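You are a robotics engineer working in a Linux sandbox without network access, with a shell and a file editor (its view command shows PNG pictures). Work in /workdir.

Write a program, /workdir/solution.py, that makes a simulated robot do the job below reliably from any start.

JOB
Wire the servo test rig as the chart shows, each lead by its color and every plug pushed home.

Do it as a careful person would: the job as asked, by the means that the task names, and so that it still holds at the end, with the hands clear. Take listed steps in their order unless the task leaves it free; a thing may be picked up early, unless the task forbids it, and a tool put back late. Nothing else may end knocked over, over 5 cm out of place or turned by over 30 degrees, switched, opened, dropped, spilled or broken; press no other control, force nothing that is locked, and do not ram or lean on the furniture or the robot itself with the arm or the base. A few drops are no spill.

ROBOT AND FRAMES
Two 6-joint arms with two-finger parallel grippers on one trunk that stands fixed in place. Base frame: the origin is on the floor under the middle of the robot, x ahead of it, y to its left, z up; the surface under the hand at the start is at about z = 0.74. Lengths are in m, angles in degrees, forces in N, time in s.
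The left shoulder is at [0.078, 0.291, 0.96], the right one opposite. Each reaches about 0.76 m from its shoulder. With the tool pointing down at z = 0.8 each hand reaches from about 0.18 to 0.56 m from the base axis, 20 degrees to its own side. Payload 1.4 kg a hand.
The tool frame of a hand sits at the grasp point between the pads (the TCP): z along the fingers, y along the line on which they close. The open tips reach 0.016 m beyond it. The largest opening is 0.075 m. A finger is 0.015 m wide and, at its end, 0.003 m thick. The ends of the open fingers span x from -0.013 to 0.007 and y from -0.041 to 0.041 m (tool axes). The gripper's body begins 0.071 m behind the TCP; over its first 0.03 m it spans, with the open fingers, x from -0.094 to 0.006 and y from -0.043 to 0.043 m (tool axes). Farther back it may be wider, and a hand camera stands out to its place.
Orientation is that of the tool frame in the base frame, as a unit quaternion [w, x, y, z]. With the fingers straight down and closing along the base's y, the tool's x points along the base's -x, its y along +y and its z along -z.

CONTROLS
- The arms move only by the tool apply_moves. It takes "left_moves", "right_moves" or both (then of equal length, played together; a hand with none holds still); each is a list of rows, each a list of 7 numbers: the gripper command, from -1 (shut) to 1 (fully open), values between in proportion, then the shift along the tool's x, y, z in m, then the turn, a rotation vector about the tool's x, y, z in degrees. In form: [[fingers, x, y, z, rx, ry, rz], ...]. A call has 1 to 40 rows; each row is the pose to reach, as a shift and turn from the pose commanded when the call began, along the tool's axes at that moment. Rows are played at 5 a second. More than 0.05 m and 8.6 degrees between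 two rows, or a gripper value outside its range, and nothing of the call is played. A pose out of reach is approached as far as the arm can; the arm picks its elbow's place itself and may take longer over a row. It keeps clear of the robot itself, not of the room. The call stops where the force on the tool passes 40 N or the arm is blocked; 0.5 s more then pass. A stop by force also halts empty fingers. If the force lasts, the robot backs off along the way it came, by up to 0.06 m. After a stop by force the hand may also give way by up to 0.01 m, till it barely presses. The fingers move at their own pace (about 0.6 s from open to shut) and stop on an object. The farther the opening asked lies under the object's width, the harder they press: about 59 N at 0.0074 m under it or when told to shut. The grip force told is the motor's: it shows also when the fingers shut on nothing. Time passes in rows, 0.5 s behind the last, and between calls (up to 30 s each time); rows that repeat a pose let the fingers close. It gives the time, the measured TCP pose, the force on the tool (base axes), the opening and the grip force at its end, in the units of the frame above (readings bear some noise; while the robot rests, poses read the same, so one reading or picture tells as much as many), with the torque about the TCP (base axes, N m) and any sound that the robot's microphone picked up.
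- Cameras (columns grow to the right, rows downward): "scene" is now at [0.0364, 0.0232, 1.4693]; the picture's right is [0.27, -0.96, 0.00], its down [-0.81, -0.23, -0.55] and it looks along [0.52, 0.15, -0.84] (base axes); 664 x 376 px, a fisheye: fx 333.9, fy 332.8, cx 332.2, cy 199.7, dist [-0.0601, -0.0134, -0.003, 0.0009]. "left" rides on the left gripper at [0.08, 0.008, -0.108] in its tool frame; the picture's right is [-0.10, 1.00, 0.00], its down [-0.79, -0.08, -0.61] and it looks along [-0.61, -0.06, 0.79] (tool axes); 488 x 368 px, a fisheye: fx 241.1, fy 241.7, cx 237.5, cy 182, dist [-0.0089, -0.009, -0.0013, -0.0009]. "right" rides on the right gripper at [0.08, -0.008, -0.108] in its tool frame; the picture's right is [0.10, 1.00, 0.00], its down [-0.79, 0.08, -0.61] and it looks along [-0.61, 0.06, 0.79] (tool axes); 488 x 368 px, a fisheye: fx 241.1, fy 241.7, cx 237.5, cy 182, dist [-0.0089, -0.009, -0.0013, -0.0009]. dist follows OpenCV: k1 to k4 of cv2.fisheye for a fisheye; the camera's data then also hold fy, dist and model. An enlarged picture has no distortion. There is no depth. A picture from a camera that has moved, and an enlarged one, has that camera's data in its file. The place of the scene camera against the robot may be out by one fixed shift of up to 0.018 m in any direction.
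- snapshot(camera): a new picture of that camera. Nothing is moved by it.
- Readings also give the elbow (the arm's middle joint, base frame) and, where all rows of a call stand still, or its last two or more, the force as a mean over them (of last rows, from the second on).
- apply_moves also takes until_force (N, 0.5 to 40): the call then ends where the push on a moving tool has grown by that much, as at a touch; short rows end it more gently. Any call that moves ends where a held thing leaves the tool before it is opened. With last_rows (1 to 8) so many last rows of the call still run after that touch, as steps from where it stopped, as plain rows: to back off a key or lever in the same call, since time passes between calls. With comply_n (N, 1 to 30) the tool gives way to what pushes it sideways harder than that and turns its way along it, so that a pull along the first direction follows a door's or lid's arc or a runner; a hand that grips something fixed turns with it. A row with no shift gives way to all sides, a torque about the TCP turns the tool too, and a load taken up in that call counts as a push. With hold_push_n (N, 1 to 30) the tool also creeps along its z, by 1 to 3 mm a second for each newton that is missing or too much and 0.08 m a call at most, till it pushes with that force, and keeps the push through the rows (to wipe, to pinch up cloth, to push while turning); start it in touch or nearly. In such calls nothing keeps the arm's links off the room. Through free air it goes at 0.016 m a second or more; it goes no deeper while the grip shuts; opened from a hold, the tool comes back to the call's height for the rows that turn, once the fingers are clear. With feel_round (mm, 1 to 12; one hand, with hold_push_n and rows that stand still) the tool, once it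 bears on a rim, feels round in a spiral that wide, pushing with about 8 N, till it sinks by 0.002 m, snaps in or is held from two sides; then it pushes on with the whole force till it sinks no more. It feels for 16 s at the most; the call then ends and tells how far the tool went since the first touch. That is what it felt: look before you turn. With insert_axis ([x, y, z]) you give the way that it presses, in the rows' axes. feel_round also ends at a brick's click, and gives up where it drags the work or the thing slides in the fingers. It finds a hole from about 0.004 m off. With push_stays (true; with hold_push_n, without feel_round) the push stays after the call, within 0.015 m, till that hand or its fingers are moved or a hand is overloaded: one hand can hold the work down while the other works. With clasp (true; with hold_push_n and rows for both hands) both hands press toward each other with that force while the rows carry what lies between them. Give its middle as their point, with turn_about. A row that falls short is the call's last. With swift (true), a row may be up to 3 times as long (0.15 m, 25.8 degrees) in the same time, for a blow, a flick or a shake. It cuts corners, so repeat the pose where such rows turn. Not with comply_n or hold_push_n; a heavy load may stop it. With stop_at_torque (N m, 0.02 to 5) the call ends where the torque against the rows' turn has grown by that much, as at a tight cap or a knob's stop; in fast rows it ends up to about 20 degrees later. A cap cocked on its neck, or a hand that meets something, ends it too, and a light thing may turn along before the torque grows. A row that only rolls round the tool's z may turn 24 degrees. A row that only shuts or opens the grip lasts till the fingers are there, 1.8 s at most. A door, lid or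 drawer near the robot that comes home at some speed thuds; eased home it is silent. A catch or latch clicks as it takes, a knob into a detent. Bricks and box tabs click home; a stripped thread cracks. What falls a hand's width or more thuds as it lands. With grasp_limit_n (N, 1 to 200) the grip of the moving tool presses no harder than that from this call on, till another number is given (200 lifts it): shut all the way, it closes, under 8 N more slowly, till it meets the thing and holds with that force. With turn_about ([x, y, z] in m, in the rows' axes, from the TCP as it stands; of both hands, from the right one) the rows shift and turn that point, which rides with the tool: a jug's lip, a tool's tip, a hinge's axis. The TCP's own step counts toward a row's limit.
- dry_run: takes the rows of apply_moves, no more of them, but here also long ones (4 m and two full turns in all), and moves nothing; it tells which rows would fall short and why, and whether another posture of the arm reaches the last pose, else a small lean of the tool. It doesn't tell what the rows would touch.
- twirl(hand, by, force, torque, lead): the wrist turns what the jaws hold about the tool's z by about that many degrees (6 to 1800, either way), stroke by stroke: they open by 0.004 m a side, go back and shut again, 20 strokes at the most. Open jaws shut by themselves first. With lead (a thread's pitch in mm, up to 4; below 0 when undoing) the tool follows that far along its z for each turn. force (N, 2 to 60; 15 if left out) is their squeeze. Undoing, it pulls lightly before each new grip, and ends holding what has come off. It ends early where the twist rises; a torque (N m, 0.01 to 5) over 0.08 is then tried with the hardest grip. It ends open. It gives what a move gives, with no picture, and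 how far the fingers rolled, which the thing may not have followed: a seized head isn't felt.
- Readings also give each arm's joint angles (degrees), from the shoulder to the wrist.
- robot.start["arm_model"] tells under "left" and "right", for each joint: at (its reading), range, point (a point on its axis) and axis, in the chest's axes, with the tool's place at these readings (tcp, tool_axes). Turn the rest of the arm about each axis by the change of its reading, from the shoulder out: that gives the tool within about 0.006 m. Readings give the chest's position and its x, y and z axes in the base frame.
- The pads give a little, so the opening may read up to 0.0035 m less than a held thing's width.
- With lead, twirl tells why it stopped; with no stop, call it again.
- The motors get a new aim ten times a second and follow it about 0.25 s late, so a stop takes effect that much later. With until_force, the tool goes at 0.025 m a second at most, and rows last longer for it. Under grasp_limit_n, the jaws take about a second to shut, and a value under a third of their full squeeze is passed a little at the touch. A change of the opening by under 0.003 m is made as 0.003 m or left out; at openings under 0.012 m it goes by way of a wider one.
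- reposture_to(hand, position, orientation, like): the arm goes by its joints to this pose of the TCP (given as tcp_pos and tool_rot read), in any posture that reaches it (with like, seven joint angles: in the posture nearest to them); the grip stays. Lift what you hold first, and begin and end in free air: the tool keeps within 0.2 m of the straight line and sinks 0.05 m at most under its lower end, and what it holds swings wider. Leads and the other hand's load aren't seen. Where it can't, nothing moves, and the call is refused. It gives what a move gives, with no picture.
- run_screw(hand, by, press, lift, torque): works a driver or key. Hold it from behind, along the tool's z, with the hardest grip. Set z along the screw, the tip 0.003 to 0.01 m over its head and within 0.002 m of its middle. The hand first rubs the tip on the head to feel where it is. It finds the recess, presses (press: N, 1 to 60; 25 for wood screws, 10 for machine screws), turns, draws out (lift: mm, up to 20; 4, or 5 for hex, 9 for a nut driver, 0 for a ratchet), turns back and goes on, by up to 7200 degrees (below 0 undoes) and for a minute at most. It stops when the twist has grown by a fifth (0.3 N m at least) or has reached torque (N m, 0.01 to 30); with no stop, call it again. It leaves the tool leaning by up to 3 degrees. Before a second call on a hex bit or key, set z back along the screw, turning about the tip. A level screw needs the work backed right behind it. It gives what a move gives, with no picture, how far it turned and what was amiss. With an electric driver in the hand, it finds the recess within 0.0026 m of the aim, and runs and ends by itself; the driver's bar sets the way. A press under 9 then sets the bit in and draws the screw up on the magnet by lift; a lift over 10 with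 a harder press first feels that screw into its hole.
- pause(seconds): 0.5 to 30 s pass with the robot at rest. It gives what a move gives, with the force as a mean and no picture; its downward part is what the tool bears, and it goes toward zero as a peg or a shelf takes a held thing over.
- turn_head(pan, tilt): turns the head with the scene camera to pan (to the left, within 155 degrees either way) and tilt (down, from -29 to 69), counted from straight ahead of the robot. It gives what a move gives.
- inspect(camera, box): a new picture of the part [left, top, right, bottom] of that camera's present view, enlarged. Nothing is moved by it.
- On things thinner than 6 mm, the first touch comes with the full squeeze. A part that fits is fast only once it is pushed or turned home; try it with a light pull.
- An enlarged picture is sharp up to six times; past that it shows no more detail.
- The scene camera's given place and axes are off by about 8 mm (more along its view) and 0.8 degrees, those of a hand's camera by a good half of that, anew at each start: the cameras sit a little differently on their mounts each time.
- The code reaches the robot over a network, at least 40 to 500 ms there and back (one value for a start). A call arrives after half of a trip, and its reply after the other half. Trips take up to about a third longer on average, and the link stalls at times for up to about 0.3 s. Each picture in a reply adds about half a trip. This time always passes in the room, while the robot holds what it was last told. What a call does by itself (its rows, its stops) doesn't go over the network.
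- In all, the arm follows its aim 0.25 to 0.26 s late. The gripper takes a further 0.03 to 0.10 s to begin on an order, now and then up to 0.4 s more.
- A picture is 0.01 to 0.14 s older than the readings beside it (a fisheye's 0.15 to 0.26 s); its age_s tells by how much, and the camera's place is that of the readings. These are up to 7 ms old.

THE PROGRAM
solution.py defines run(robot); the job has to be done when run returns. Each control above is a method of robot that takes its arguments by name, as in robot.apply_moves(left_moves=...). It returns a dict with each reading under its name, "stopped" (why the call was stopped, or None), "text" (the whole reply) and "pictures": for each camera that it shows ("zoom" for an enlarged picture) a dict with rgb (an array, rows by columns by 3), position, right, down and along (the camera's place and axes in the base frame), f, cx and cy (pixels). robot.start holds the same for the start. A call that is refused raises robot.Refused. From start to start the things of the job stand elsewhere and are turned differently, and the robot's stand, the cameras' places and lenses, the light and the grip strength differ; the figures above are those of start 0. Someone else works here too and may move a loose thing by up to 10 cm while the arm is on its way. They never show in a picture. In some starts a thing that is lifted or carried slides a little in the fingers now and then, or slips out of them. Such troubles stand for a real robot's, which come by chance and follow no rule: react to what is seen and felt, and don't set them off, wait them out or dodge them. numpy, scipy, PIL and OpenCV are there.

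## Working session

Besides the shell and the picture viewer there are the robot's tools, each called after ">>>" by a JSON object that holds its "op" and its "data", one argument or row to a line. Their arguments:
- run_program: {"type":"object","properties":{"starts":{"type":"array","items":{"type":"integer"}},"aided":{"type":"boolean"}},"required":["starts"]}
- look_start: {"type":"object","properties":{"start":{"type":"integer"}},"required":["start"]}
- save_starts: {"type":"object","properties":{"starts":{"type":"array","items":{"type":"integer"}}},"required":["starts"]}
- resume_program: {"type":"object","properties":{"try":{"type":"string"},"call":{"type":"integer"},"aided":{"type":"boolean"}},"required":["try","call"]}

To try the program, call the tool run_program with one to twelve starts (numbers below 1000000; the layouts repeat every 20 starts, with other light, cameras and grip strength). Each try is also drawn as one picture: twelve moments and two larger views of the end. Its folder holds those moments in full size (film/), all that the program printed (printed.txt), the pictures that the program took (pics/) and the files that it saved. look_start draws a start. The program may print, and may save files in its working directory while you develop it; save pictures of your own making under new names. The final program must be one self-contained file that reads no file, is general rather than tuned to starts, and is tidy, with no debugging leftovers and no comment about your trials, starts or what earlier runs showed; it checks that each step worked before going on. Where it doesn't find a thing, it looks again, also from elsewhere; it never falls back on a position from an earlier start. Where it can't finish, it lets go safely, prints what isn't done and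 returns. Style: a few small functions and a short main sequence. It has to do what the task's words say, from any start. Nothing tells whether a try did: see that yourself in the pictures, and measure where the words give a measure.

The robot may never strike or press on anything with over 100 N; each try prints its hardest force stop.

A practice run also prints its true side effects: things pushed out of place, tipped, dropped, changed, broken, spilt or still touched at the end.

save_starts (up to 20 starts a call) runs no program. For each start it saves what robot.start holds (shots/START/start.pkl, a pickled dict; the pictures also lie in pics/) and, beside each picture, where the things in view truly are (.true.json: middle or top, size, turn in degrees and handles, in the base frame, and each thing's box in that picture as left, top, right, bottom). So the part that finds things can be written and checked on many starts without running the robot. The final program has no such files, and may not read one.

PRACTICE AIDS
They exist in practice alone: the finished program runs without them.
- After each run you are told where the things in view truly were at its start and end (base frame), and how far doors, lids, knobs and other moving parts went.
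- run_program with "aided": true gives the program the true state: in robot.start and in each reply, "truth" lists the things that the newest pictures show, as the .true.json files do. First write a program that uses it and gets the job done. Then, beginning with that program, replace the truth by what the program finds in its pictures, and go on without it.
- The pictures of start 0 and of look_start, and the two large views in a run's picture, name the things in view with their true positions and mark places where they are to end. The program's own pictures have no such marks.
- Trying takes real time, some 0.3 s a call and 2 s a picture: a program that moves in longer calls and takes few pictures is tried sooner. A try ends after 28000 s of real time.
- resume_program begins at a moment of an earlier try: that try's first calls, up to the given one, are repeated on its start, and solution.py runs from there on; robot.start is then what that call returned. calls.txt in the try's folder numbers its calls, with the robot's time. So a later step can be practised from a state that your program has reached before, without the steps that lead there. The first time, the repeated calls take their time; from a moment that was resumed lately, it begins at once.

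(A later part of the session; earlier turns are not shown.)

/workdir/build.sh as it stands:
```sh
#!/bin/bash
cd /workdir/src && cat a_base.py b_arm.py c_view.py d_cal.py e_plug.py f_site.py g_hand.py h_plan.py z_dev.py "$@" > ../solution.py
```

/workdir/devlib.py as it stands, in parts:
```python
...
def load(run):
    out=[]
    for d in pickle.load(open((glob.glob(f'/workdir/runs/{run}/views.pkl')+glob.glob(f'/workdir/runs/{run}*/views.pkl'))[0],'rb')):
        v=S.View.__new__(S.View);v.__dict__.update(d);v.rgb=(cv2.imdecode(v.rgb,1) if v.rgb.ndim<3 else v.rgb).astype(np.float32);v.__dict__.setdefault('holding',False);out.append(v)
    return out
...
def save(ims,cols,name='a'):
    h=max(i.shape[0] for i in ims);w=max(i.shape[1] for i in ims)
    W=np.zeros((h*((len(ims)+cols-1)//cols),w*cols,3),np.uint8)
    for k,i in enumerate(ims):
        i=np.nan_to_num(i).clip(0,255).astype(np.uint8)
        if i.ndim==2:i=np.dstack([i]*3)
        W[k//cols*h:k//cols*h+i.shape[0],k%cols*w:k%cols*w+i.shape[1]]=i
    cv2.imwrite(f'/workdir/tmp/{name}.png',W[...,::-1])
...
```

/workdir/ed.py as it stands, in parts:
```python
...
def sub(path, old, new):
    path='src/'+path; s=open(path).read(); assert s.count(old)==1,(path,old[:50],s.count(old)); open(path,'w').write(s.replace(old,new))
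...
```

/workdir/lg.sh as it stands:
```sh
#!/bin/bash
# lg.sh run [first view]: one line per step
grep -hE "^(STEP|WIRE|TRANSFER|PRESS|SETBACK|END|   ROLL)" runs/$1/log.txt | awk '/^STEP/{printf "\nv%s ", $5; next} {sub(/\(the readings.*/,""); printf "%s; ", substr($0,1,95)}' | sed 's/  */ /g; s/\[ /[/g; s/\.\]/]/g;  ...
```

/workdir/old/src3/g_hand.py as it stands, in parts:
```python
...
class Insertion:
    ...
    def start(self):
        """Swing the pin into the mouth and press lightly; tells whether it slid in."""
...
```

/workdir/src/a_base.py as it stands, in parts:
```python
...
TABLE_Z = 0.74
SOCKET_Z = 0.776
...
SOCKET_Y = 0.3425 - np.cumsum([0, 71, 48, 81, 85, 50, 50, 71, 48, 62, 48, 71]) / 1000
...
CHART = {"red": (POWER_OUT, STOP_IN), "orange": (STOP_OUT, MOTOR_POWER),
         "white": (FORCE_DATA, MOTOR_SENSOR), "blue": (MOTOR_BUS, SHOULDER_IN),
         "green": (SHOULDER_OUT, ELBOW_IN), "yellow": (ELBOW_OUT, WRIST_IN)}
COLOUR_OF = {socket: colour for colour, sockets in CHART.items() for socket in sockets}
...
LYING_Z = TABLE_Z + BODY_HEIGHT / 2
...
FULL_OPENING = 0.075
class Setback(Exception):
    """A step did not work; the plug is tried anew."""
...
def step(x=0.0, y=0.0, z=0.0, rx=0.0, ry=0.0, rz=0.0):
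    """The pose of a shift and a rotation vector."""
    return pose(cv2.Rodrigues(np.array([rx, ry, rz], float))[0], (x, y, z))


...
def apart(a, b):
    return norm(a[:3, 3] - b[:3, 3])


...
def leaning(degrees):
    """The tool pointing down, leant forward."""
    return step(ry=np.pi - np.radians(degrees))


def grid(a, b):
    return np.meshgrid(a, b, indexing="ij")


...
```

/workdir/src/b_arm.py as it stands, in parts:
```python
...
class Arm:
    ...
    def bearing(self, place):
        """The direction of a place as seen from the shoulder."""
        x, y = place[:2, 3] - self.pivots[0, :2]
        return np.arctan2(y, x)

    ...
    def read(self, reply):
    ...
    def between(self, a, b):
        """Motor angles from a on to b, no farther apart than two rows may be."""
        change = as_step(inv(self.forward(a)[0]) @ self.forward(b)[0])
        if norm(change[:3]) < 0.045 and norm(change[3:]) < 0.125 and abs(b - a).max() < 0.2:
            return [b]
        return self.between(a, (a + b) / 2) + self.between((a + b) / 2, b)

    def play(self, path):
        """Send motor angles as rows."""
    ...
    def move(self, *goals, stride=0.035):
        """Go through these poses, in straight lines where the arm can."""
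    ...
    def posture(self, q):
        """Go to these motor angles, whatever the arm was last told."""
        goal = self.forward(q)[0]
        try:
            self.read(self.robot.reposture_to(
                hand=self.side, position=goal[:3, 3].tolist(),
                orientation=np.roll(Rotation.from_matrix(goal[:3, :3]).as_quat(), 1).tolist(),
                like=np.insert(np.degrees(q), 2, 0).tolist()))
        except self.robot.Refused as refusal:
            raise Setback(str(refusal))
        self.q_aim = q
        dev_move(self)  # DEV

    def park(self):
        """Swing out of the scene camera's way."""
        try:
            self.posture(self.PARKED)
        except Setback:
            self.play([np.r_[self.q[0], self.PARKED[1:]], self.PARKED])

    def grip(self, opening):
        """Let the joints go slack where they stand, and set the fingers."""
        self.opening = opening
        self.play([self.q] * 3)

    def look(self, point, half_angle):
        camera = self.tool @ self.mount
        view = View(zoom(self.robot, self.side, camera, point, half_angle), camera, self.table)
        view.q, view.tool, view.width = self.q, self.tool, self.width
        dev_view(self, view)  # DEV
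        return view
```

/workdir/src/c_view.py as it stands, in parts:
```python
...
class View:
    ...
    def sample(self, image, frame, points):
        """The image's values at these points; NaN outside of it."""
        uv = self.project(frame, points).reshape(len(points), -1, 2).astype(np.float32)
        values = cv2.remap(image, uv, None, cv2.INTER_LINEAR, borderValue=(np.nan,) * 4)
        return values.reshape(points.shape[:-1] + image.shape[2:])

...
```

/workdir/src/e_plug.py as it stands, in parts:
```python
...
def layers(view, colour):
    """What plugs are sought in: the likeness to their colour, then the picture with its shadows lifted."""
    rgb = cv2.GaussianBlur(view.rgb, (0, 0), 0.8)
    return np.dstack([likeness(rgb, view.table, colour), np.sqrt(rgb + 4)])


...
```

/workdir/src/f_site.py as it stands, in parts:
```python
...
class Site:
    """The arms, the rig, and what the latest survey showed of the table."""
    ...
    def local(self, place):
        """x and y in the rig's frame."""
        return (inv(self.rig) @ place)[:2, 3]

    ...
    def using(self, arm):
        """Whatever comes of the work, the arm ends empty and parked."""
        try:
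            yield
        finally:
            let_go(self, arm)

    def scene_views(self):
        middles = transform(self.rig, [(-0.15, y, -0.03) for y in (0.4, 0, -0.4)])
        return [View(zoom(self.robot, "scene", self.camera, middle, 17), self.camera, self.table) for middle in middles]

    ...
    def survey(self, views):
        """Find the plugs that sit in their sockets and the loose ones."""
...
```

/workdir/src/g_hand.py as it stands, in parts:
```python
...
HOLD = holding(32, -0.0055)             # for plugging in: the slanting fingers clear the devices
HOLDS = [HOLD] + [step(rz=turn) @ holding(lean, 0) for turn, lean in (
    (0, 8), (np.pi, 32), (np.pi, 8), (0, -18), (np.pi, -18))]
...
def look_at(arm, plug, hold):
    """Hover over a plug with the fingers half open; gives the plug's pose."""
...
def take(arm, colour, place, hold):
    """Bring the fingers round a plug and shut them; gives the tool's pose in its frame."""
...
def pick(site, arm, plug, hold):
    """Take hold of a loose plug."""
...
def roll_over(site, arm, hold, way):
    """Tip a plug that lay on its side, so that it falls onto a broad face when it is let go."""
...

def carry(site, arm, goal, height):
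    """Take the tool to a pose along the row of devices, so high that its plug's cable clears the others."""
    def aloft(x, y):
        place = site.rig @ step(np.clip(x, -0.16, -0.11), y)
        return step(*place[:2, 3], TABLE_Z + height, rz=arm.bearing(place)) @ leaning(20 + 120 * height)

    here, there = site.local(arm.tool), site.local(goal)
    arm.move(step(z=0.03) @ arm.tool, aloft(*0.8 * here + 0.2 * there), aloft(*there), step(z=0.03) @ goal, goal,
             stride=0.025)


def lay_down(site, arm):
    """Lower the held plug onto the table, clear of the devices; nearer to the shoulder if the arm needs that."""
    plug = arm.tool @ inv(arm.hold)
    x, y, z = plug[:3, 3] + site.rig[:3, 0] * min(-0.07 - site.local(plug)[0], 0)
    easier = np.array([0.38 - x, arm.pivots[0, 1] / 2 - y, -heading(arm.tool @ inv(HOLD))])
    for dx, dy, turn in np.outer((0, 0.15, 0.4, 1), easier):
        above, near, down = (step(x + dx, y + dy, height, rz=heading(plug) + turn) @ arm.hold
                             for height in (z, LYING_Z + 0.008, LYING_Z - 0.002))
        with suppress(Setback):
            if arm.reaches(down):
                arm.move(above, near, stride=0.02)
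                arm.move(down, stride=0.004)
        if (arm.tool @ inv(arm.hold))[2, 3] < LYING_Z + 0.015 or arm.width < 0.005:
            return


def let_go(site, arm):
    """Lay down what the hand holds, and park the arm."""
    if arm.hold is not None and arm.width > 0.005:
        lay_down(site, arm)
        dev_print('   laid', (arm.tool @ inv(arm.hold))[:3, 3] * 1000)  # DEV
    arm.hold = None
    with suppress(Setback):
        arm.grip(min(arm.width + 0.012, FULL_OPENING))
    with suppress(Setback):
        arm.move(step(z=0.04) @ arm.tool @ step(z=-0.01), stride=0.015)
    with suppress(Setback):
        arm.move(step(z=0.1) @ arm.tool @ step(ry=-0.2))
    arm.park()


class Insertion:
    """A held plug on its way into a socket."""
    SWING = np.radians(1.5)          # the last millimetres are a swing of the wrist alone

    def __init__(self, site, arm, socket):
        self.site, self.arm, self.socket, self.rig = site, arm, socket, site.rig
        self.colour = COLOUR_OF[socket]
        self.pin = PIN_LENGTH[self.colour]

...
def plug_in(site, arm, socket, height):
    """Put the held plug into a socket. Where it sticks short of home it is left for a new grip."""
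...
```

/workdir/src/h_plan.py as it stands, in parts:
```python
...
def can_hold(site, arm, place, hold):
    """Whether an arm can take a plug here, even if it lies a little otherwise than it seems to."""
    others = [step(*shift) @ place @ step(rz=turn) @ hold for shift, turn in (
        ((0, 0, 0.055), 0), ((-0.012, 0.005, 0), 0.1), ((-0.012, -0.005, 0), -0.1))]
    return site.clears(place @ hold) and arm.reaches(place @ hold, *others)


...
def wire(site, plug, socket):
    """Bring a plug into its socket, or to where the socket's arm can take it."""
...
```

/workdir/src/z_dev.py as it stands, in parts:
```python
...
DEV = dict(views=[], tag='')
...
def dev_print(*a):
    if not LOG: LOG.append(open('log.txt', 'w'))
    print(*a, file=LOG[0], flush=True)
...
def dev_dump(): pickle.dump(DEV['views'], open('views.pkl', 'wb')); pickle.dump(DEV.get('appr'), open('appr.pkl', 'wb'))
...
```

View /workdir/tmp/a.png

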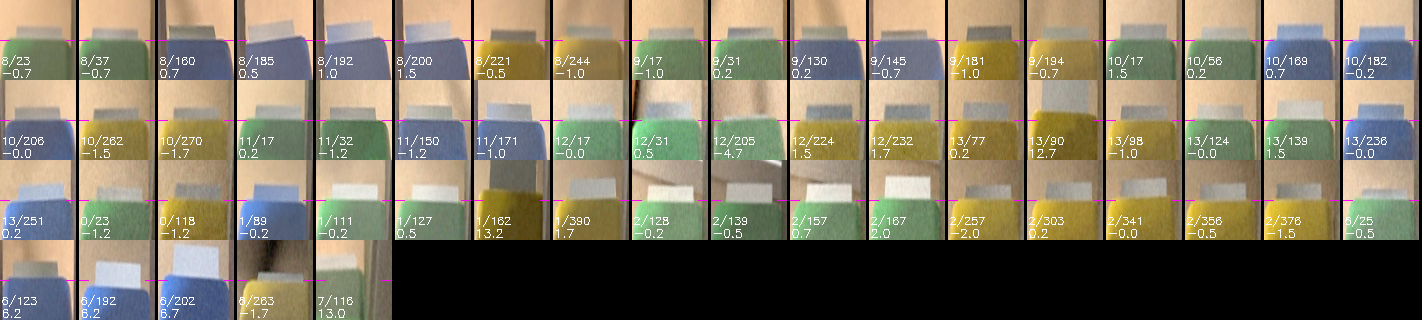

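```bash
cd /workdir && cat src/x_res.py; cat ed.py; grep -n "^STEP" runs/021_start9/log.txt | head -3; sed -n 28,40p runs/021_start9/calls.txt; python3 -c "
import json;d=json.load(open('shots/0/pics/000_scene.true.json'));print(json.dumps(d)[:900])"
```

```text
def resumed(robot, k):
    now = robot.start
    robot.start = pickle.load(open('/workdir/shots/%d/start.pkl' % k, 'rb'))
    arms = [Arm(robot, s) for s in ('left', 'right')]
    for a in arms:
        a.read(now); a.q_aim = a.q
    return arms


def st(arm, note):
    p = arm.tool[:3, 3]
    t = min([t for t in arm.reply.get('truth', []) if 'plug' in t['name']] or [dict(centre=[0,0,0], tilt=0, yaw=0)], key=lambda t: norm(p - t['centre']))
    print(note, 'tool', (p * 1000).round(1), 'lean %.1f' % np.degrees(np.arcsin(arm.tool[0, 2])), 'w', arm.width, t['centre'], t['tilt'], t['yaw'], (arm.reply['stopped'] or '')[:50], arm.heard)


def run(robot):
    L, R = resumed(robot, 1)
    arm = min((L, R), key=lambda a: a.tool[2, 3])
    arm.opening = 0; arm.heard = ''
    arm.grip(0)
    arm.look(arm.tool[:3, 3], 15); st(arm, 'start')
    t0 = arm.tool
    arm.grip(arm.width + 0.012); st(arm, 'open')
    goal = step(x=-0.007) @ t0
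    extra = 0
    for k in range(6):
        want = arm.joints_for(goal)
        arm.approach(want, arm.joints_for(step(x=-0.015, z=0.015) @ goal) - want, extra)
        extra += np.clip(0.7 * (want - arm.q), -0.01, 0.01)
        miss = (arm.tool[:3, 3] - goal[:3, 3]) * 1000
        if abs(miss).max() < 1.5: break
    print('tries', k, miss)
    arm.grip(0); st(arm, 'shut')
    arm.look(arm.tool[:3, 3], 15)
    t0 = arm.tool
    def aim(x, f):
        q = arm.joints_for(step(x=x) @ t0)
        t, jac = arm.forward(q)
        return q + jac.T @ np.r_[f, 0, 0, np.cross((0.04, 0, -0.014), (f, 0, 0))] / arm.STIFFNESS
    for most in (14, 18, 22, 25, 28, 31, 34):
        fs = list(np.linspace(0, most, 5)[1:])
        try:
            arm.play([aim(0.005 * f / most, f) for f in fs + [most]] + [aim(0.003, f) for f in fs[-2::-1] + [0]])
        except Setback: pass
        st(arm, 'press %d' % most)
        arm.play([arm.q] * 2)
        if arm.heard: break
    arm.look(arm.tool[:3, 3], 15)
    arm.grip(0.027); st(arm, 'open')
    arm.move(step(x=-0.01, z=0.03) @ arm.tool); arm.look(t0[:3, 3], 15); st(arm, 'up')
    dev_dump()
import os; os.chdir('/workdir')
def sub(path, old, new):
    path='src/'+path; s=open(path).read(); assert s.count(old)==1,(path,old[:50],s.count(old)); open(path,'w').write(s.replace(old,new))
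def between(path, start, end, new):
    path='src/'+path; s=open(path).read(); i=s.index(start); j=s.index(end,i+1) if end else len(s); open(path,'w').write(s[:i]+new+s[j:])
52:STEP t 64.5 view 11 wired []
88:STEP t 139.1 view 24 wired [9]
126:STEP t 204.0 view 38 wired [8, 9]
28 64.5 s reposture_to
29 79.4 s inspect
30 79.7 s inspect
31 80.1 s inspect
32 91.7 s apply_moves
33 91.9 s inspect
34 95.3 s apply_moves
35 97.8 s apply_moves
36 98.0 s inspect
37 101.0 s apply_moves
38 101.1 s inspect
39 103.3 s apply_moves
40 107.1 s apply_moves
{"time_s": 0.0, "things": [{"name": "red lead", "centre": [0.355, 0.222, 0.748], "corners": [[0.299, 0.224, 0.749], [0.329, 0.174, 0.742], [0.438, 0.226, 0.747], [0.404, 0.285, 0.747]], "top_z": 0.758, "box": [273, 207, 312, 258]}, {"name": "red plug", "centre": [0.423, 0.296, 0.747], "size": [0.014, 0.014, 0.05], "yaw": -60.0, "tilt": 90, "foot_top_z": [0.74, 0.754]}, {"name": "red plug", "centre": [0.457, 0.238, 0.747], "size": [0.014, 0.014, 0.05], "yaw": -60.0, "tilt": 90, "foot_top_z": [0.74, 0.754], "box": [295, 191, 302, 207]}, {"name": "orange lead", "centre": [0.37, -0.027, 0.743], "corners": [[0.313, -0.005, 0.742], [0.315, -0.047, 0.742], [0.447, -0.058, 0.747], [0.445, 0.01, 0.747]], "top_z": 0.747, "box": [377, 223, 412, 279]}, {"name": "orange plug", "centre": [0.468, 0.011, 0.747], "size": [0.014, 0.014, 0.05], "yaw": -88.0, "tilt": 90, "foot_top_z": [0.74, 0.754], "box": 
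```

```bash
cd /workdir && cat > tmp/e.py <<'E'
from ed import *
between('g_hand.py','def carry(','def lay_down','''def aloft(site, arm, x, y, height):
    """An easy pose for the tool over the table, near this point of the rig's frame."""
    place = site.rig @ step(np.clip(x, -0.16, -0.11), y)
    return step(*place[:2, 3], TABLE_Z + height, rz=arm.bearing(place)) @ leaning(20 + 120 * height)


def carry(site, arm, goal, height):
    """Take the tool to a pose along the row of devices, so high that its plug's cable clears the others."""
    here, there = site.local(arm.tool), site.local(goal)
    arm.move(step(z=0.03) @ arm.tool, aloft(site, arm, *0.8 * here + 0.2 * there, height),
             aloft(site, arm, *there, height), step(z=0.03) @ goal, goal, stride=0.025)


''')
between('g_hand.py','def let_go','class Insertion','''def let_go(site, arm):
    """Lay down what the hand holds, draw the fingers out along themselves, and park the arm."""
    if arm.hold is not None and arm.width > 0.005:
        lay_down(site, arm)
        dev_print('   laid', (arm.tool @ inv(arm.hold))[:3, 3] * 1000)  # DEV
    arm.hold = None
    with suppress(Setback):
        arm.grip(min(arm.width + 0.012, FULL_OPENING))
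    with suppress(Setback):
        arm.move(step(z=0.005) @ arm.tool @ step(z=-0.03), stride=0.015)
    for _ in range(3):
        x, y = site.local(arm.tool)
        nearer = np.linspace(y, site.local(step(*arm.pivots[0]))[1], 6)
        ups = [step(z=0.11) @ arm.tool @ step(ry=-0.2)] + [aloft(site, arm, x, y, 0.17) for y in nearer]
        with suppress(Setback):
            arm.move(next(filter(arm.reaches, ups), ups[-1]))
        if arm.park():
            return


''')
between('b_arm.py','    def park','    def grip','''    def park(self):
        """Swing out of the scene camera's way; tells whether the arm got there."""
        try:
            self.posture(self.PARKED)
        except Setback:
            with suppress(Setback):
                self.play([np.r_[self.q[0], self.PARKED[1:]], self.PARKED])
        return abs(self.q - self.PARKED).max() < 0.2

''')
sub('b_arm.py','''            self.read(self.robot.reposture_to(
                hand=self.side, position=goal[:3, 3].tolist(),
                orientation=np.roll(Rotation.from_matrix(goal[:3, :3]).as_quat(), 1).tolist(),
                like=np.insert(np.degrees(q), 2, 0).tolist()))
        except self.robot.Refused as refusal:
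            raise Setback(str(refusal))
        self.q_aim = q
''','''            reply = self.robot.reposture_to(
                hand=self.side, position=goal[:3, 3].tolist(),
                orientation=np.roll(Rotation.from_matrix(goal[:3, :3]).as_quat(), 1).tolist(),
                like=np.insert(np.degrees(q), 2, 0).tolist())
        except self.robot.Refused as refusal:
            raise Setback(str(refusal))
        self.read(reply)
        self.q_aim = self.q if reply["stopped"] else q
''')
E
./py tmp/e.py; cat > src/x_key.py <<'E'


def run(robot):
    site = Site(robot)
    site.survey(site.scene_views())
    y0 = site.rig[1, 3]
    mode = DEV['mode'] = int(abs(robot.start['left_tcp_pos'][1]) * 1e4) % 2
    arm = site.arms[1]
    for colour, socket in (('white', None), ('green', 9)):
        plug = min((p for p in site.loose if p.colour == colour), key=lambda p: site.local(p.pose)[1])
        way = 1 if mode else -1
        for count in range(2):
            try:
                with site.using(arm):
                    hold = next(h for h in HOLDS if can_hold(site, arm, plug.pose, h))
                    hold = take(arm, colour, look_at(arm, plug, hold), hold)
                    dev_print('XX', colour, count, 'width', arm.width, 'view', len(DEV['views']))
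                    roll_over(site, arm, hold, way)
                    place = (arm.tool @ inv(hold))[:3, 3]
                    arm.look(place, 20)
                    arm.grip(arm.width + 0.012)
                    arm.look(place, 20)
                    arm.move(step(z=0.005) @ arm.tool @ step(z=-0.03), stride=0.015)
                    arm.look(place, 20)
            except Setback as s:
                dev_print('XX setback', s)
            site.survey(site.scene_views())
            plug = min((p for p in site.loose if p.colour == colour), key=lambda p: apart(p.pose, plug.pose))
        if colour == 'green':
            try:
                wire(site, plug, socket)
            except Setback as s:
                dev_print('XX setback', s)
        else:
            white = plug
    site.survey(site.scene_views())
    try:
        plug = min((p for p in site.loose if p.colour == 'white'), key=lambda p: apart(p.pose, white.pose))
        with site.using(arm):
            pick(site, arm, plug, HOLD)
            plug_in(site, arm, 5, 0.12)
    except Setback as s:
        dev_print('XX setback', s)
    dev_dump()
E
./build.sh x_key.py; python3 - <<'E'
import pickle,json
for k in range(20):
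    s=pickle.load(open(f'/workdir/shots/{k}/start.pkl','rb')); d=json.load(open(f'/workdir/shots/{k}/pics/000_scene.true.json'))
    print(k,int(abs(s['left_tcp_pos'][1])*1e4)%2,[t['centre'][:2] for t in d['things'] if t['name'] in('white plug',)])
E
```

```text
0 0 [[0.419, -0.229], [0.418, -0.297]]
1 0 [[0.373, -0.312], [0.383, -0.379]]
2 1 [[0.318, -0.159], [0.328, -0.227]]
3 1 [[0.41, -0.181], [0.439, -0.242]]
4 1 [[0.376, -0.128], [0.369, -0.195]]
5 1 [[0.408, -0.276], [0.379, -0.337]]
6 0 [[0.355, -0.176], [0.34, -0.241]]
7 0 [[0.355, -0.132], [0.349, -0.2]]
8 1 [[0.364, -0.179], [0.399, -0.237]]
9 0 [[0.421, -0.144], [0.401, -0.209]]
10 0 [[0.368, -0.256], [0.325, -0.309]]
11 1 [[0.312, -0.071], [0.332, -0.135]]
12 0 [[0.397, -0.154], [0.328, -0.21]]
13 0 [[0.453, -0.339], [0.427, -0.402]]
14 0 [[0.424, -0.314], [0.428, -0.382]]
15 0 [[0.468, -0.311], [0.447, -0.376]]
16 0 [[0.455, -0.208], [0.458, -0.276]]
17 1 [[0.356, -0.228], [0.339, -0.294]]
18 0 [[0.463, -0.193], [0.45, -0.26]]
19 0 [[0.387, -0.222], [0.422, -0.28]]
```

>>> {"op": "run_program", "data": {
  "starts": [0,5,14]
}}

```text
start 0: the program ran to its end; ended at 361 s after 193 calls; force stops 0; side effects: none; picture: runs/022_start0/film.png
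truly, at the start (base frame, m): red lead middle [0.355, 0.222, 0.748]; red plug middle [0.423, 0.296, 0.747], turned -60.0 degrees; red plug middle [0.457, 0.238, 0.747], turned -60.0 degrees; orange lead middle [0.37, -0.027, 0.743]; orange plug middle [0.468, 0.011, 0.747], turned -88.0 degrees; orange plug middle [0.47, -0.057, 0.747], turned -88.0 degrees; white lead middle [0.321, -0.261, 0.743]; white plug middle [0.419, -0.229, 0.747], turned -91.0 degrees; white plug middle [0.418, -0.297, 0.747], turned -91.0 degrees; blue lead middle [0.247, 0.269, 0.743]; blue plug middle [0.335, 0.328, 0.747], turned -75.0 degrees; blue plug middle [0.352, 0.262, 0.747], turned -75.0 degrees; green lead middle [0.305, -0.17, 0.743]; green plug middle [0.401, -0.125, 0.747], turned -84.0 degrees; green plug middle [0.408, -0.193, 0.747], turned -84.0 degrees; yellow lead middle [0.3, 0.074, 0.743]
truly, at the end (base frame, m): red lead middle [0.355, 0.222, 0.748]; red plug middle [0.423, 0.296, 0.747], turned -60.0 degrees; red plug middle [0.457, 0.238, 0.747], turned -60.0 degrees; orange lead middle [0.37, -0.027, 0.743]; orange plug middle [0.467, 0.008, 0.747], turned -88.0 degrees; orange plug middle [0.47, -0.057, 0.747], turned -88.0 degrees; white lead middle [0.384, -0.009, 0.767]; white plug middle [0.416, -0.129, 0.748], turned 41.0 degrees; white plug middle [0.504, 0.055, 0.776], turned -90.0 degrees; blue lead middle [0.247, 0.269, 0.743]; blue plug middle [0.335, 0.328, 0.747], turned -75.0 degrees; blue plug middle [0.352, 0.262, 0.747], turned -75.0 degrees; green lead middle [0.401, -0.135, 0.756]; green plug middle [0.49, -0.072, 0.747], turned -79.0 degrees; green plug middle [0.507, -0.176, 0.776], turned -90.0 degrees; yellow lead middle [0.3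, 0.074, 0.743]

start 5: the program ran to its end; ended at 307 s after 174 calls; force stops 0; side effects: none; picture: runs/022_start5/film.png
truly, at the start (base frame, m): red lead middle [0.311, 0.278, 0.743]; red plug middle [0.411, 0.308, 0.747], turned -92.0 degrees; red plug middle [0.408, 0.24, 0.747], turned -92.0 degrees; orange lead middle [0.295, -0.022, 0.743]; orange plug middle [0.378, 0.041, 0.747], turned -72.0 degrees; orange plug middle [0.4, -0.023, 0.747], turned -72.0 degrees; white lead middle [0.305, -0.264, 0.743]; white plug middle [0.408, -0.276, 0.747], turned -116.0 degrees; white plug middle [0.379, -0.337, 0.747], turned -116.0 degrees; blue lead middle [0.336, 0.395, 0.743]; blue plug middle [0.431, 0.441, 0.747], turned -83.0 degrees; blue plug middle [0.439, 0.373, 0.747], turned -83.0 degrees; green lead middle [0.314, -0.157, 0.743]; green plug middle [0.402, -0.098, 0.747], turned -75.0 degrees; green plug middle [0.42, -0.164, 0.747], turned -75.0 degrees; yellow lead middle [0.36, 0.085, 0.743]
truly, at the end (base frame, m): red lead middle [0.311, 0.278, 0.743]; red plug middle [0.411, 0.308, 0.747], turned -92.0 degrees; red plug middle [0.408, 0.24, 0.747], turned -92.0 degrees; orange lead middle [0.298, -0.024, 0.743]; orange plug middle [0.387, 0.016, 0.747], turned -86.0 degrees; orange plug middle [0.403, -0.028, 0.747], turned -75.0 degrees; white lead middle [0.306, -0.122, 0.747]; white plug middle [0.4, -0.218, 0.748], turned 58.0 degrees; white plug middle [0.377, -0.011, 0.747], turned 131.0 degrees; blue lead middle [0.336, 0.395, 0.743]; blue plug middle [0.431, 0.441, 0.747], turned -83.0 degrees; blue plug middle [0.439, 0.373, 0.747], turned -83.0 degrees; green lead middle [0.384, -0.165, 0.75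]; green plug middle [0.428, -0.07, 0.747], turned -51.0 degrees; green plug middle [0.507, -0.176, 0.776], turned -90.0 degrees; yellow lead middle [0.36, 0.085, 0.743]

start 14: the program ran to its end; ended at 399 s after 244 calls; force stops 0; side effects: none; picture: runs/022_start14/film.png
truly, at the start (base frame, m): red lead middle [0.363, 0.221, 0.745]; red plug middle [0.467, 0.235, 0.747], turned -105.0 degrees; red plug middle [0.45, 0.17, 0.747], turned -105.0 degrees; orange lead middle [0.322, -0.135, 0.743]; orange plug middle [0.405, -0.074, 0.747], turned -72.0 degrees; orange plug middle [0.427, -0.138, 0.747], turned -73.0 degrees; white lead middle [0.329, -0.353, 0.743]; white plug middle [0.424, -0.314, 0.747], turned -87.0 degrees; white plug middle [0.428, -0.382, 0.747], turned -87.0 degrees; blue lead middle [0.255, 0.241, 0.743]; blue plug middle [0.355, 0.275, 0.747], turned -90.0 degrees; blue plug middle [0.355, 0.207, 0.747], turned -90.0 degrees; green lead middle [0.309, -0.217, 0.743]; green plug middle [0.409, -0.181, 0.747], turned -88.0 degrees; green plug middle [0.409, -0.249, 0.747], turned -90.0 degrees; yellow lead middle [0.305, 0.12, 0.743]
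truly, at the end (base frame, m): red lead middle [0.363, 0.221, 0.745]; red plug middle [0.467, 0.235, 0.747], turned -105.0 degrees; red plug middle [0.45, 0.17, 0.747], turned -105.0 degrees; orange lead middle [0.322, -0.135, 0.743]; orange plug middle [0.405, -0.074, 0.747], turned -72.0 degrees; orange plug middle [0.427, -0.138, 0.747], turned -74.0 degrees; white lead middle [0.339, -0.063, 0.764]; white plug middle [0.379, -0.18, 0.748], turned 16.0 degrees; white plug middle [0.434, 0.005, 0.752], turned 28.0 degrees; blue lead middle [0.255, 0.241, 0.743]; blue plug middle [0.355, 0.275, 0.747], turned -90.0 degrees; blue plug middle [0.355, 0.207, 0.747], turned -90.0 degrees; green lead middle [0.399, -0.191, 0.757]; green plug middle [0.488, -0.136, 0.747], turned -76.0 degrees; green plug middle [0.507, -0.226, 0.776], turned -90.0 degrees; yellow lead middle [0.305, 0.12, 0.743]
```

```bash
cd /workdir && for k in 0 5 14; do echo == $k; grep -E "XX|ROLL|RESULT|WIRE|   hold \[" runs/022_start$k/log.txt | cut -c1-140; done; cat > tmp/s.py <<'E'
from devlib import *
import re
ims=[]
for k in (0,5,14):
    V=load(f'022_start{k}')
    for n in re.findall(r'XX \w+ \d width \S+ view (\d+)',open(f'runs/022_start{k}/log.txt').read()):
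        for i in range(int(n),int(n)+3):
            v=V[i]; im=cv2.resize((255*(v.rgb/255)**0.7).astype(np.uint8)[60:-60,60:-60],(130,130),interpolation=cv2.INTER_AREA)[::-1,::-1].copy()
            cv2.putText(im,f'{k}/{i}',(3,14),0,0.4,(0,255,255),1); ims.append(im)
save(ims,12)
E
./py tmp/s.py
```

```text
== 0
XX white 0 width 0.016 view 17
   ROLL -1.0
XX white 1 width 0.0157 view 26
   ROLL -1.0
XX green 0 width 0.016 view 35
   ROLL -1.0
XX green 1 width 0.016 view 44
   ROLL -1.0
WIRE green [-109. -259.] -> 9 right bearing 15
   hold [ 1.58  0.   -2.19  0.   -0.24  0.  ] 0.016
   RESULT right green 9 26 True aim [0.43 1.2 ] end [-0.53 -0.26  0.44]
   hold [-0.68  0.   -0.86  0.   -0.08  0.  ] 0.016
   RESULT right white 5 26 True aim [-0.58 -0.26] end [ 1.14  0.32 -0.08]
== 5
XX white 0 width 0.0158 view 17
   ROLL -1.0
XX white 1 width 0.0161 view 27
   ROLL -1.0
XX green 0 width 0.0158 view 37
   ROLL 1.0
XX green 1 width 0.0156 view 46
   ROLL 1.0
WIRE green [-106. -196.] -> 9 right bearing 17
   hold [ 0.47  0.    0.14  0.   -0.4   0.  ] 0.0158
   RESULT right green 9 26 True aim [ 0.25 -0.13] end [ 1.14  0.23 -0.13]
XX setback out of reach
== 14
XX white 0 width 0.016 view 17
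   ROLL -1.0
XX white 1 width 0.016 view 27
   ROLL -1.0
XX green 0 width 0.016 view 36
   ROLL -1.0
XX green 1 width 0.016 view 45
   ROLL -1.0
WIRE green [-111. -269.] -> 9 right bearing 11
   hold [0.44 0.   0.2  0.   1.16 0.  ] 0.0156
   RESULT right green 9 26 True aim [0.17 1.1 ] end [1.   0.5  0.36]
   hold [1.34 0.   0.65 0.   0.5  0.  ] 0.0156
   RESULT right white 5 26 False aim [0.21 0.18] end [-6.86  1.    1.42]
   hold [ 0.35 -0.08  0.85  0.    1.24  0.  ] 0.0156
   RESULT right white 5 26 False aim [-0.26  0.01] end [-8.49  0.27 -0.02]
   hold [ 0.47 -0.08  0.91  0.    1.24  0.  ] 0.0156
   RESULT right white 5 26 False aim [0.46 2.21] end [-7.03 -0.08  2.35]
   hold [ 2.92  0.13 -0.18  0.    0.25  0.  ] 0.0156
   RESULT right white 5 26 False aim [ 0.22 -0.73] end [-8.36 -0.53 -1.71]
XX setback the white plug does not go in
```

View /workdir/tmp/a.png

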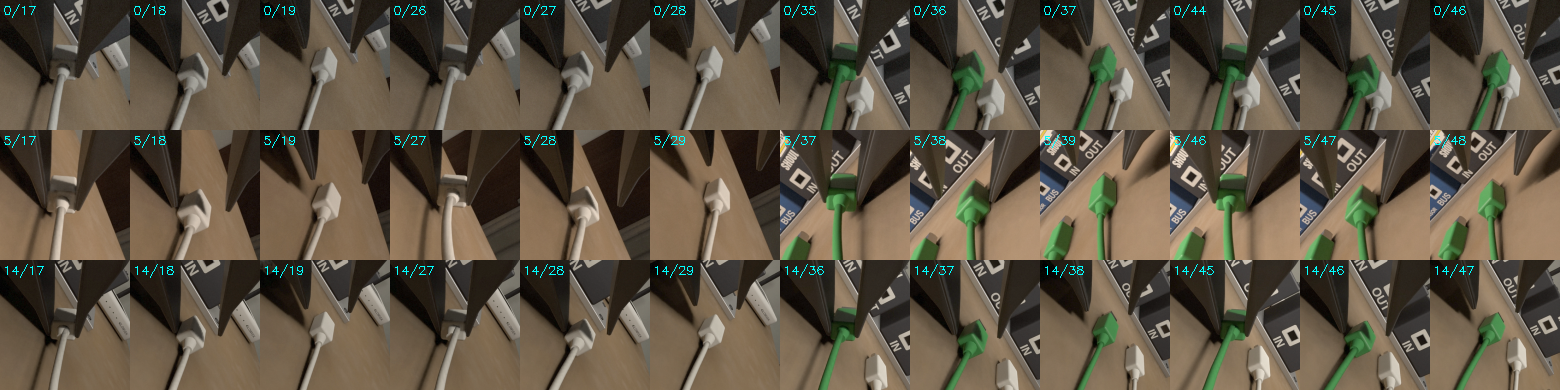

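```bash
cd /workdir && cat >> devlib.py <<'E'
def topview(V,i,res=0.0025):
    """rectified table from the 3 scene views that begin at i"""
    x,y=grid(np.arange(0.03,-0.36,-res),np.arange(0.62,-0.62,-res)); pts=np.dstack([x,y,0*x+LYING_Z-SOCKET_Z])
    import warnings
    with warnings.catch_warnings():
        warnings.simplefilter('ignore'); im=np.nanmean([v.sample(v.rgb,v.rig,pts) for v in V[i:i+3]],axis=0)
    im=np.ascontiguousarray((255*(np.nan_to_num(im)/255)**0.8).astype(np.uint8)); cv2.putText(im,str(i),(3,14),0,0.5,(0,255,255),1); return im
def tops(run,first=0,last=9999,cols=3,res=0.0025,every=1):
    import re
    V=load(run); ids=[int(n) for n in re.findall(r'STEP t \S+ view (\d+)',open(f'/workdir/runs/{run}/log.txt').read())]
    save([topview(V,i,res) for i in ids if first<=i<=last and i+3<=len(V)][::every],cols)
E
echo "from devlib import *
tops('021_start11',0,200)" > tmp/s.py; ./py tmp/s.py
```

```text
(no output)
```

View /workdir/tmp/a.png

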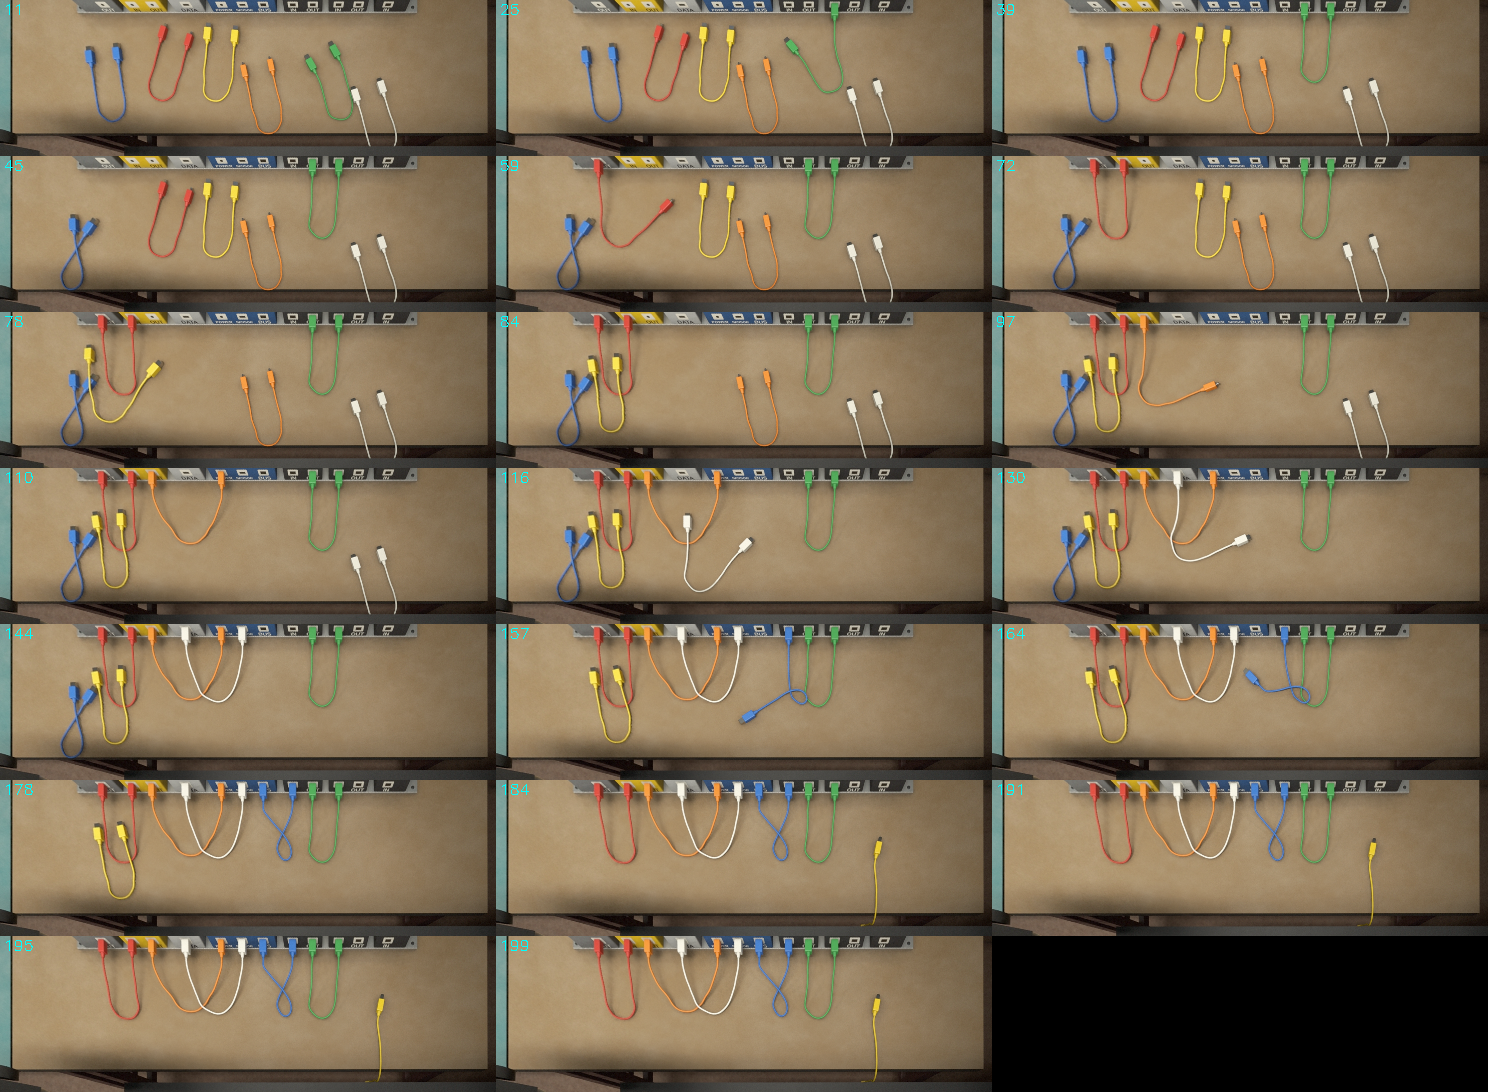

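```bash
cd /workdir && echo "from devlib import *
import re
ims=[]
for k,ids in ((10,(105,112,118,124,152,160,176,214,221,229,256,278,292,301,307)),(12,(78,84,114,127))):
    V=load(f'021_start{k}'); ims+=[topview(V,i) for i in ids]
save(ims,3)" > tmp/s.py; ./py tmp/s.py; for k in 8 9 13; do ./lg.sh 021_start$k | tr '\n' ' ' | sed 's/ b-\?[0-9]*;/;/g'; echo; done
```

```text
 v11 T green [-159 -225] >[-85 -220] -1 right 1;  v17 W green [-87 -216] >9 right;  v30 W green [-118 -115] >8 right;  v44 T blue [-83 347] >[-105 460] -1 left 0;  v51 T blue [-73 315] >[-105 400] -1 left 0;  v57 W red [-171 235] >0 left;  v70 W red [-120 183] >1 left;  v83 T yellow [-131 85] >[-105 320] -1 left 0;  v89 T yellow [-139 153] >[-185 360] -30 left 0;  v95 W orange [-58 38] >2 left;  v109 W orange [-114 80] >4 left;  v122 T white [-155 -327] >[-125 40] -1 right 0;  v128 W white [-119 28] >3 left;  v141 W white [-166 17] >5 left;  v154 W blue [-98 398] >7 left;  v169 PRESS blue 7 left;  v178 W blue [-168 68] >6 left;  v208 T yellow [-143 318] >[-125 -320] -1 left 0;  v214 W yellow [-121 -314] >11 right;  v229 PRESS yellow 11 right;  v238 W yellow [-160 -243] >10 right;  v251 END t 1275.0;   
 v11 W green [-136 -214] >9 right;  v24 W green [-122 -116] >8 right;  v38 T blue [-176 360] >[-105 460] 0 left 1;  v44 T blue [-139 279] >[-105 400] 0 left 0;  v50 W red [-116 247] >0 left;  v64 W red [-90 198] >1 left;  v78 T yellow [-126 101] >[-105 -200] 0 left 0;  v84 W orange [-60 -26] >2 left;  v99 W orange [-140 65] >4 left; !! the fingers do not get round the orange plug;  v107 W orange [-127 36] >4 left;  v122 W blue [-102 400] >7 left;  v138 W blue [-152 55] >6 left;  v153 PRESS blue 6 left;  v161 T white [-119 -357] >[-105 -460] 0 right 0;  v168 T white [-101 -309] >[-105 -400] 0 right 0;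  v174 W yellow [-96 -201] >11 right;  v188 W yellow [-237 -199] >10 right;  v202 T white [-108 -403] >[-165 80] 29 right 0; !! out of reach;  v208 T white [-100 -470] >[-125 0] 0 right 0;  v214 W white [-119 9] >3 left; !! does not sit right in the fingers;  v222 W white [-195 -240] >5 left;  v237 W white [-141 91] >3 left;  v250 END t 1373.3;   
 v11 T blue [-159 349] >[-105 460] 0 left 1;  v18 T blue [-161 280] >[-105 400] 0 left 0;  v24 T red [-175 158] >[-125 280] 0 left 1;  v30 W red [-125 293] >0 left; !! has slid in the fingers;  v38 W red [-118 362] >0 left;  v52 W red [-97 279] >1 left;  v65 T white [-67 -337] >[-145 -400] 0 right 0;  v71 W yellow [-62 68] >11 right;  v84 W yellow [-191 -183] >10 right; !! has slid in the fingers;  v92 W yellow [-95 -258] >10 right;  v105 W orange [-47 -90] >2 left; !! does not line up;  v118 W green [-134 -172] >9 right;  v131 W green [-60 -262] >8 right;  v147 T white [-118 -387] >[-125 20] 0 right 0;  v153 W white [-126 17] >3 left; !! does not line up;  v164 W white [-70 165] >3 left;  v177 W white [-209 33] >5 left;  v191 W orange [-71 229] >2 left;  v204 W orange [-174 99] >4 left;  v223 T blue [-112 417] >[-125 -80] 0 left 0;  v229 W blue [-125 -80] >7 right;  v245 W blue [-176 62] >6 right;  v258 END t 1485.0;   
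```

View /workdir/tmp/a.png

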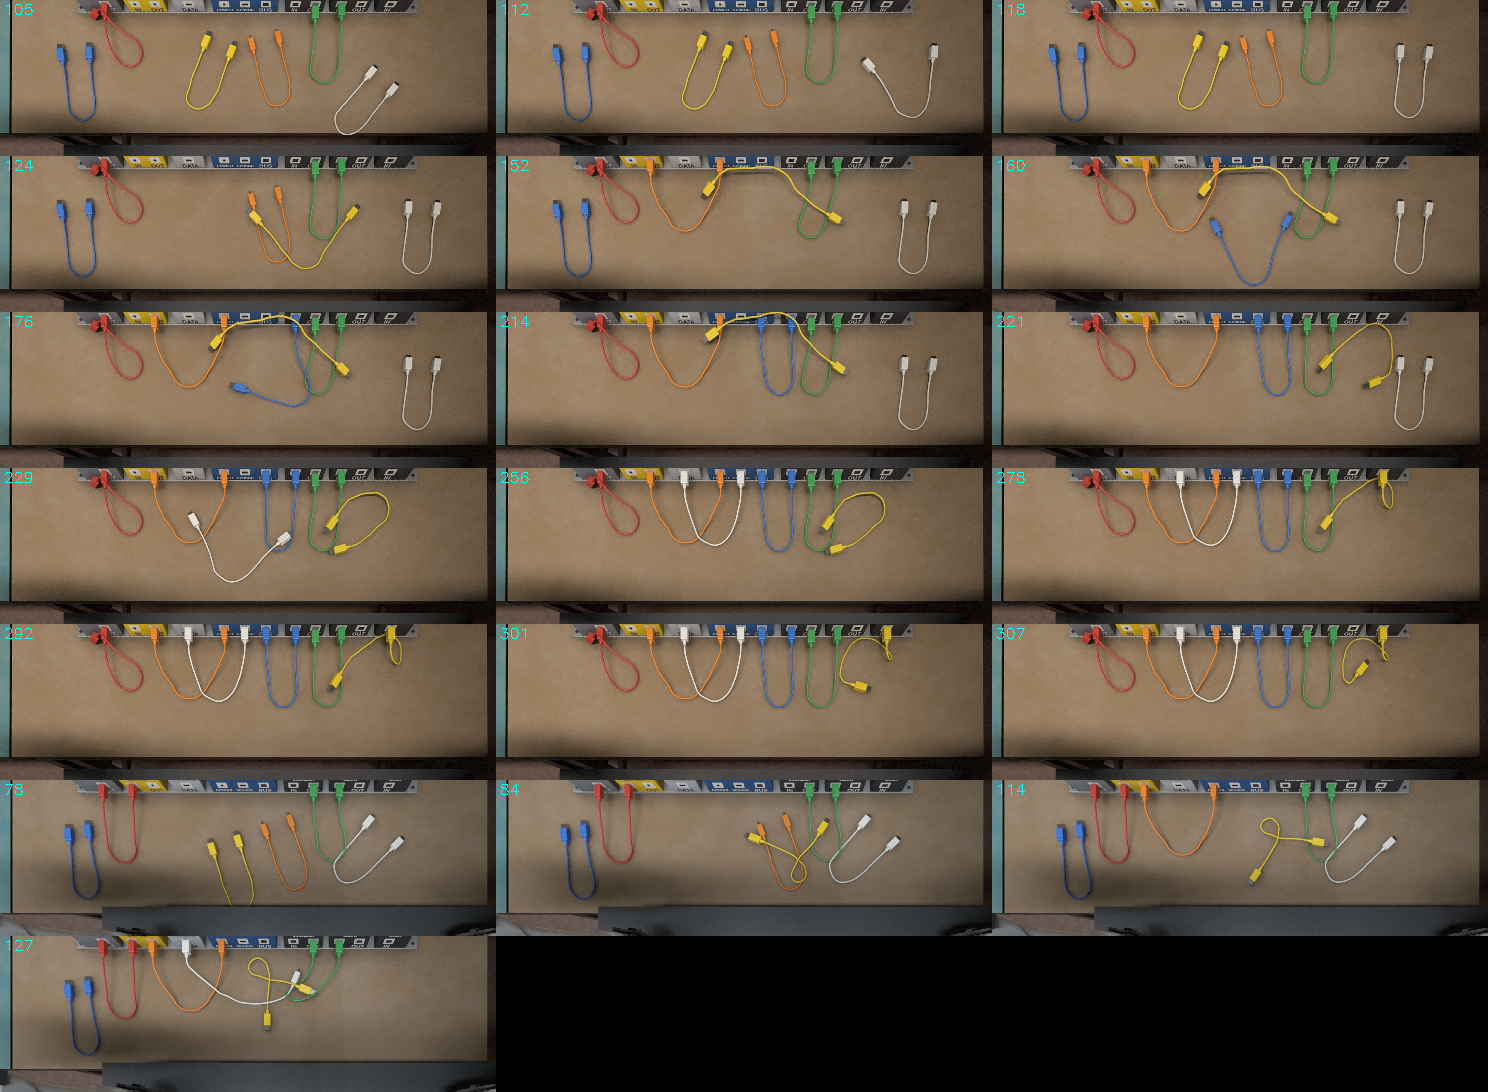

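```bash
cd /workdir && cat > tmp/s.py <<'E'
from devlib import *
import re
ims=[]
COL=dict(red=(255,0,0),orange=(255,140,0),white=(255,255,255),blue=(40,80,255),green=(0,220,0),yellow=(255,255,0))
for r,k in [('020',k) for k in range(8)]+[('021',k) for k in range(8,14)]+[('022',14)]:
    V=load(f'{r}_start{k}'); t=open(f'runs/{r}_start{k}/log.txt').read()
    i=int((re.findall(r'STEP t \S+ view (\d+)',t) or [11])[0])
    x,y=grid(np.arange(0.0,-0.31,-0.002),np.arange(0.46,-0.46,-0.002)); pts=np.dstack([x,y,0*x+LYING_Z-SOCKET_Z])
    im=np.zeros(x.shape+(3,),np.uint8)
    for c in CHART:
        lead=np.zeros(x.shape,bool)
        for v in V[i:i+3]:
            top=np.nan_to_num(v.sample(layers(v,c),v.rig,pts)[...,0]); lead|=cv2.blur(top,(2,2))>0.55
        im[lead]=COL[c]
    cv2.putText(im,str(k),(3,14),0,0.5,(0,255,255),1); im[-1]=90; im[:,-1]=90
    for s,yy in enumerate(SOCKET_Y): cv2.circle(im,(int((0.46-yy)/0.002),2),3,COL[COLOUR_OF[s]],-1)
    ims.append(im)
save(ims,3)
E
./py tmp/s.py
```

```text
(no output)
```

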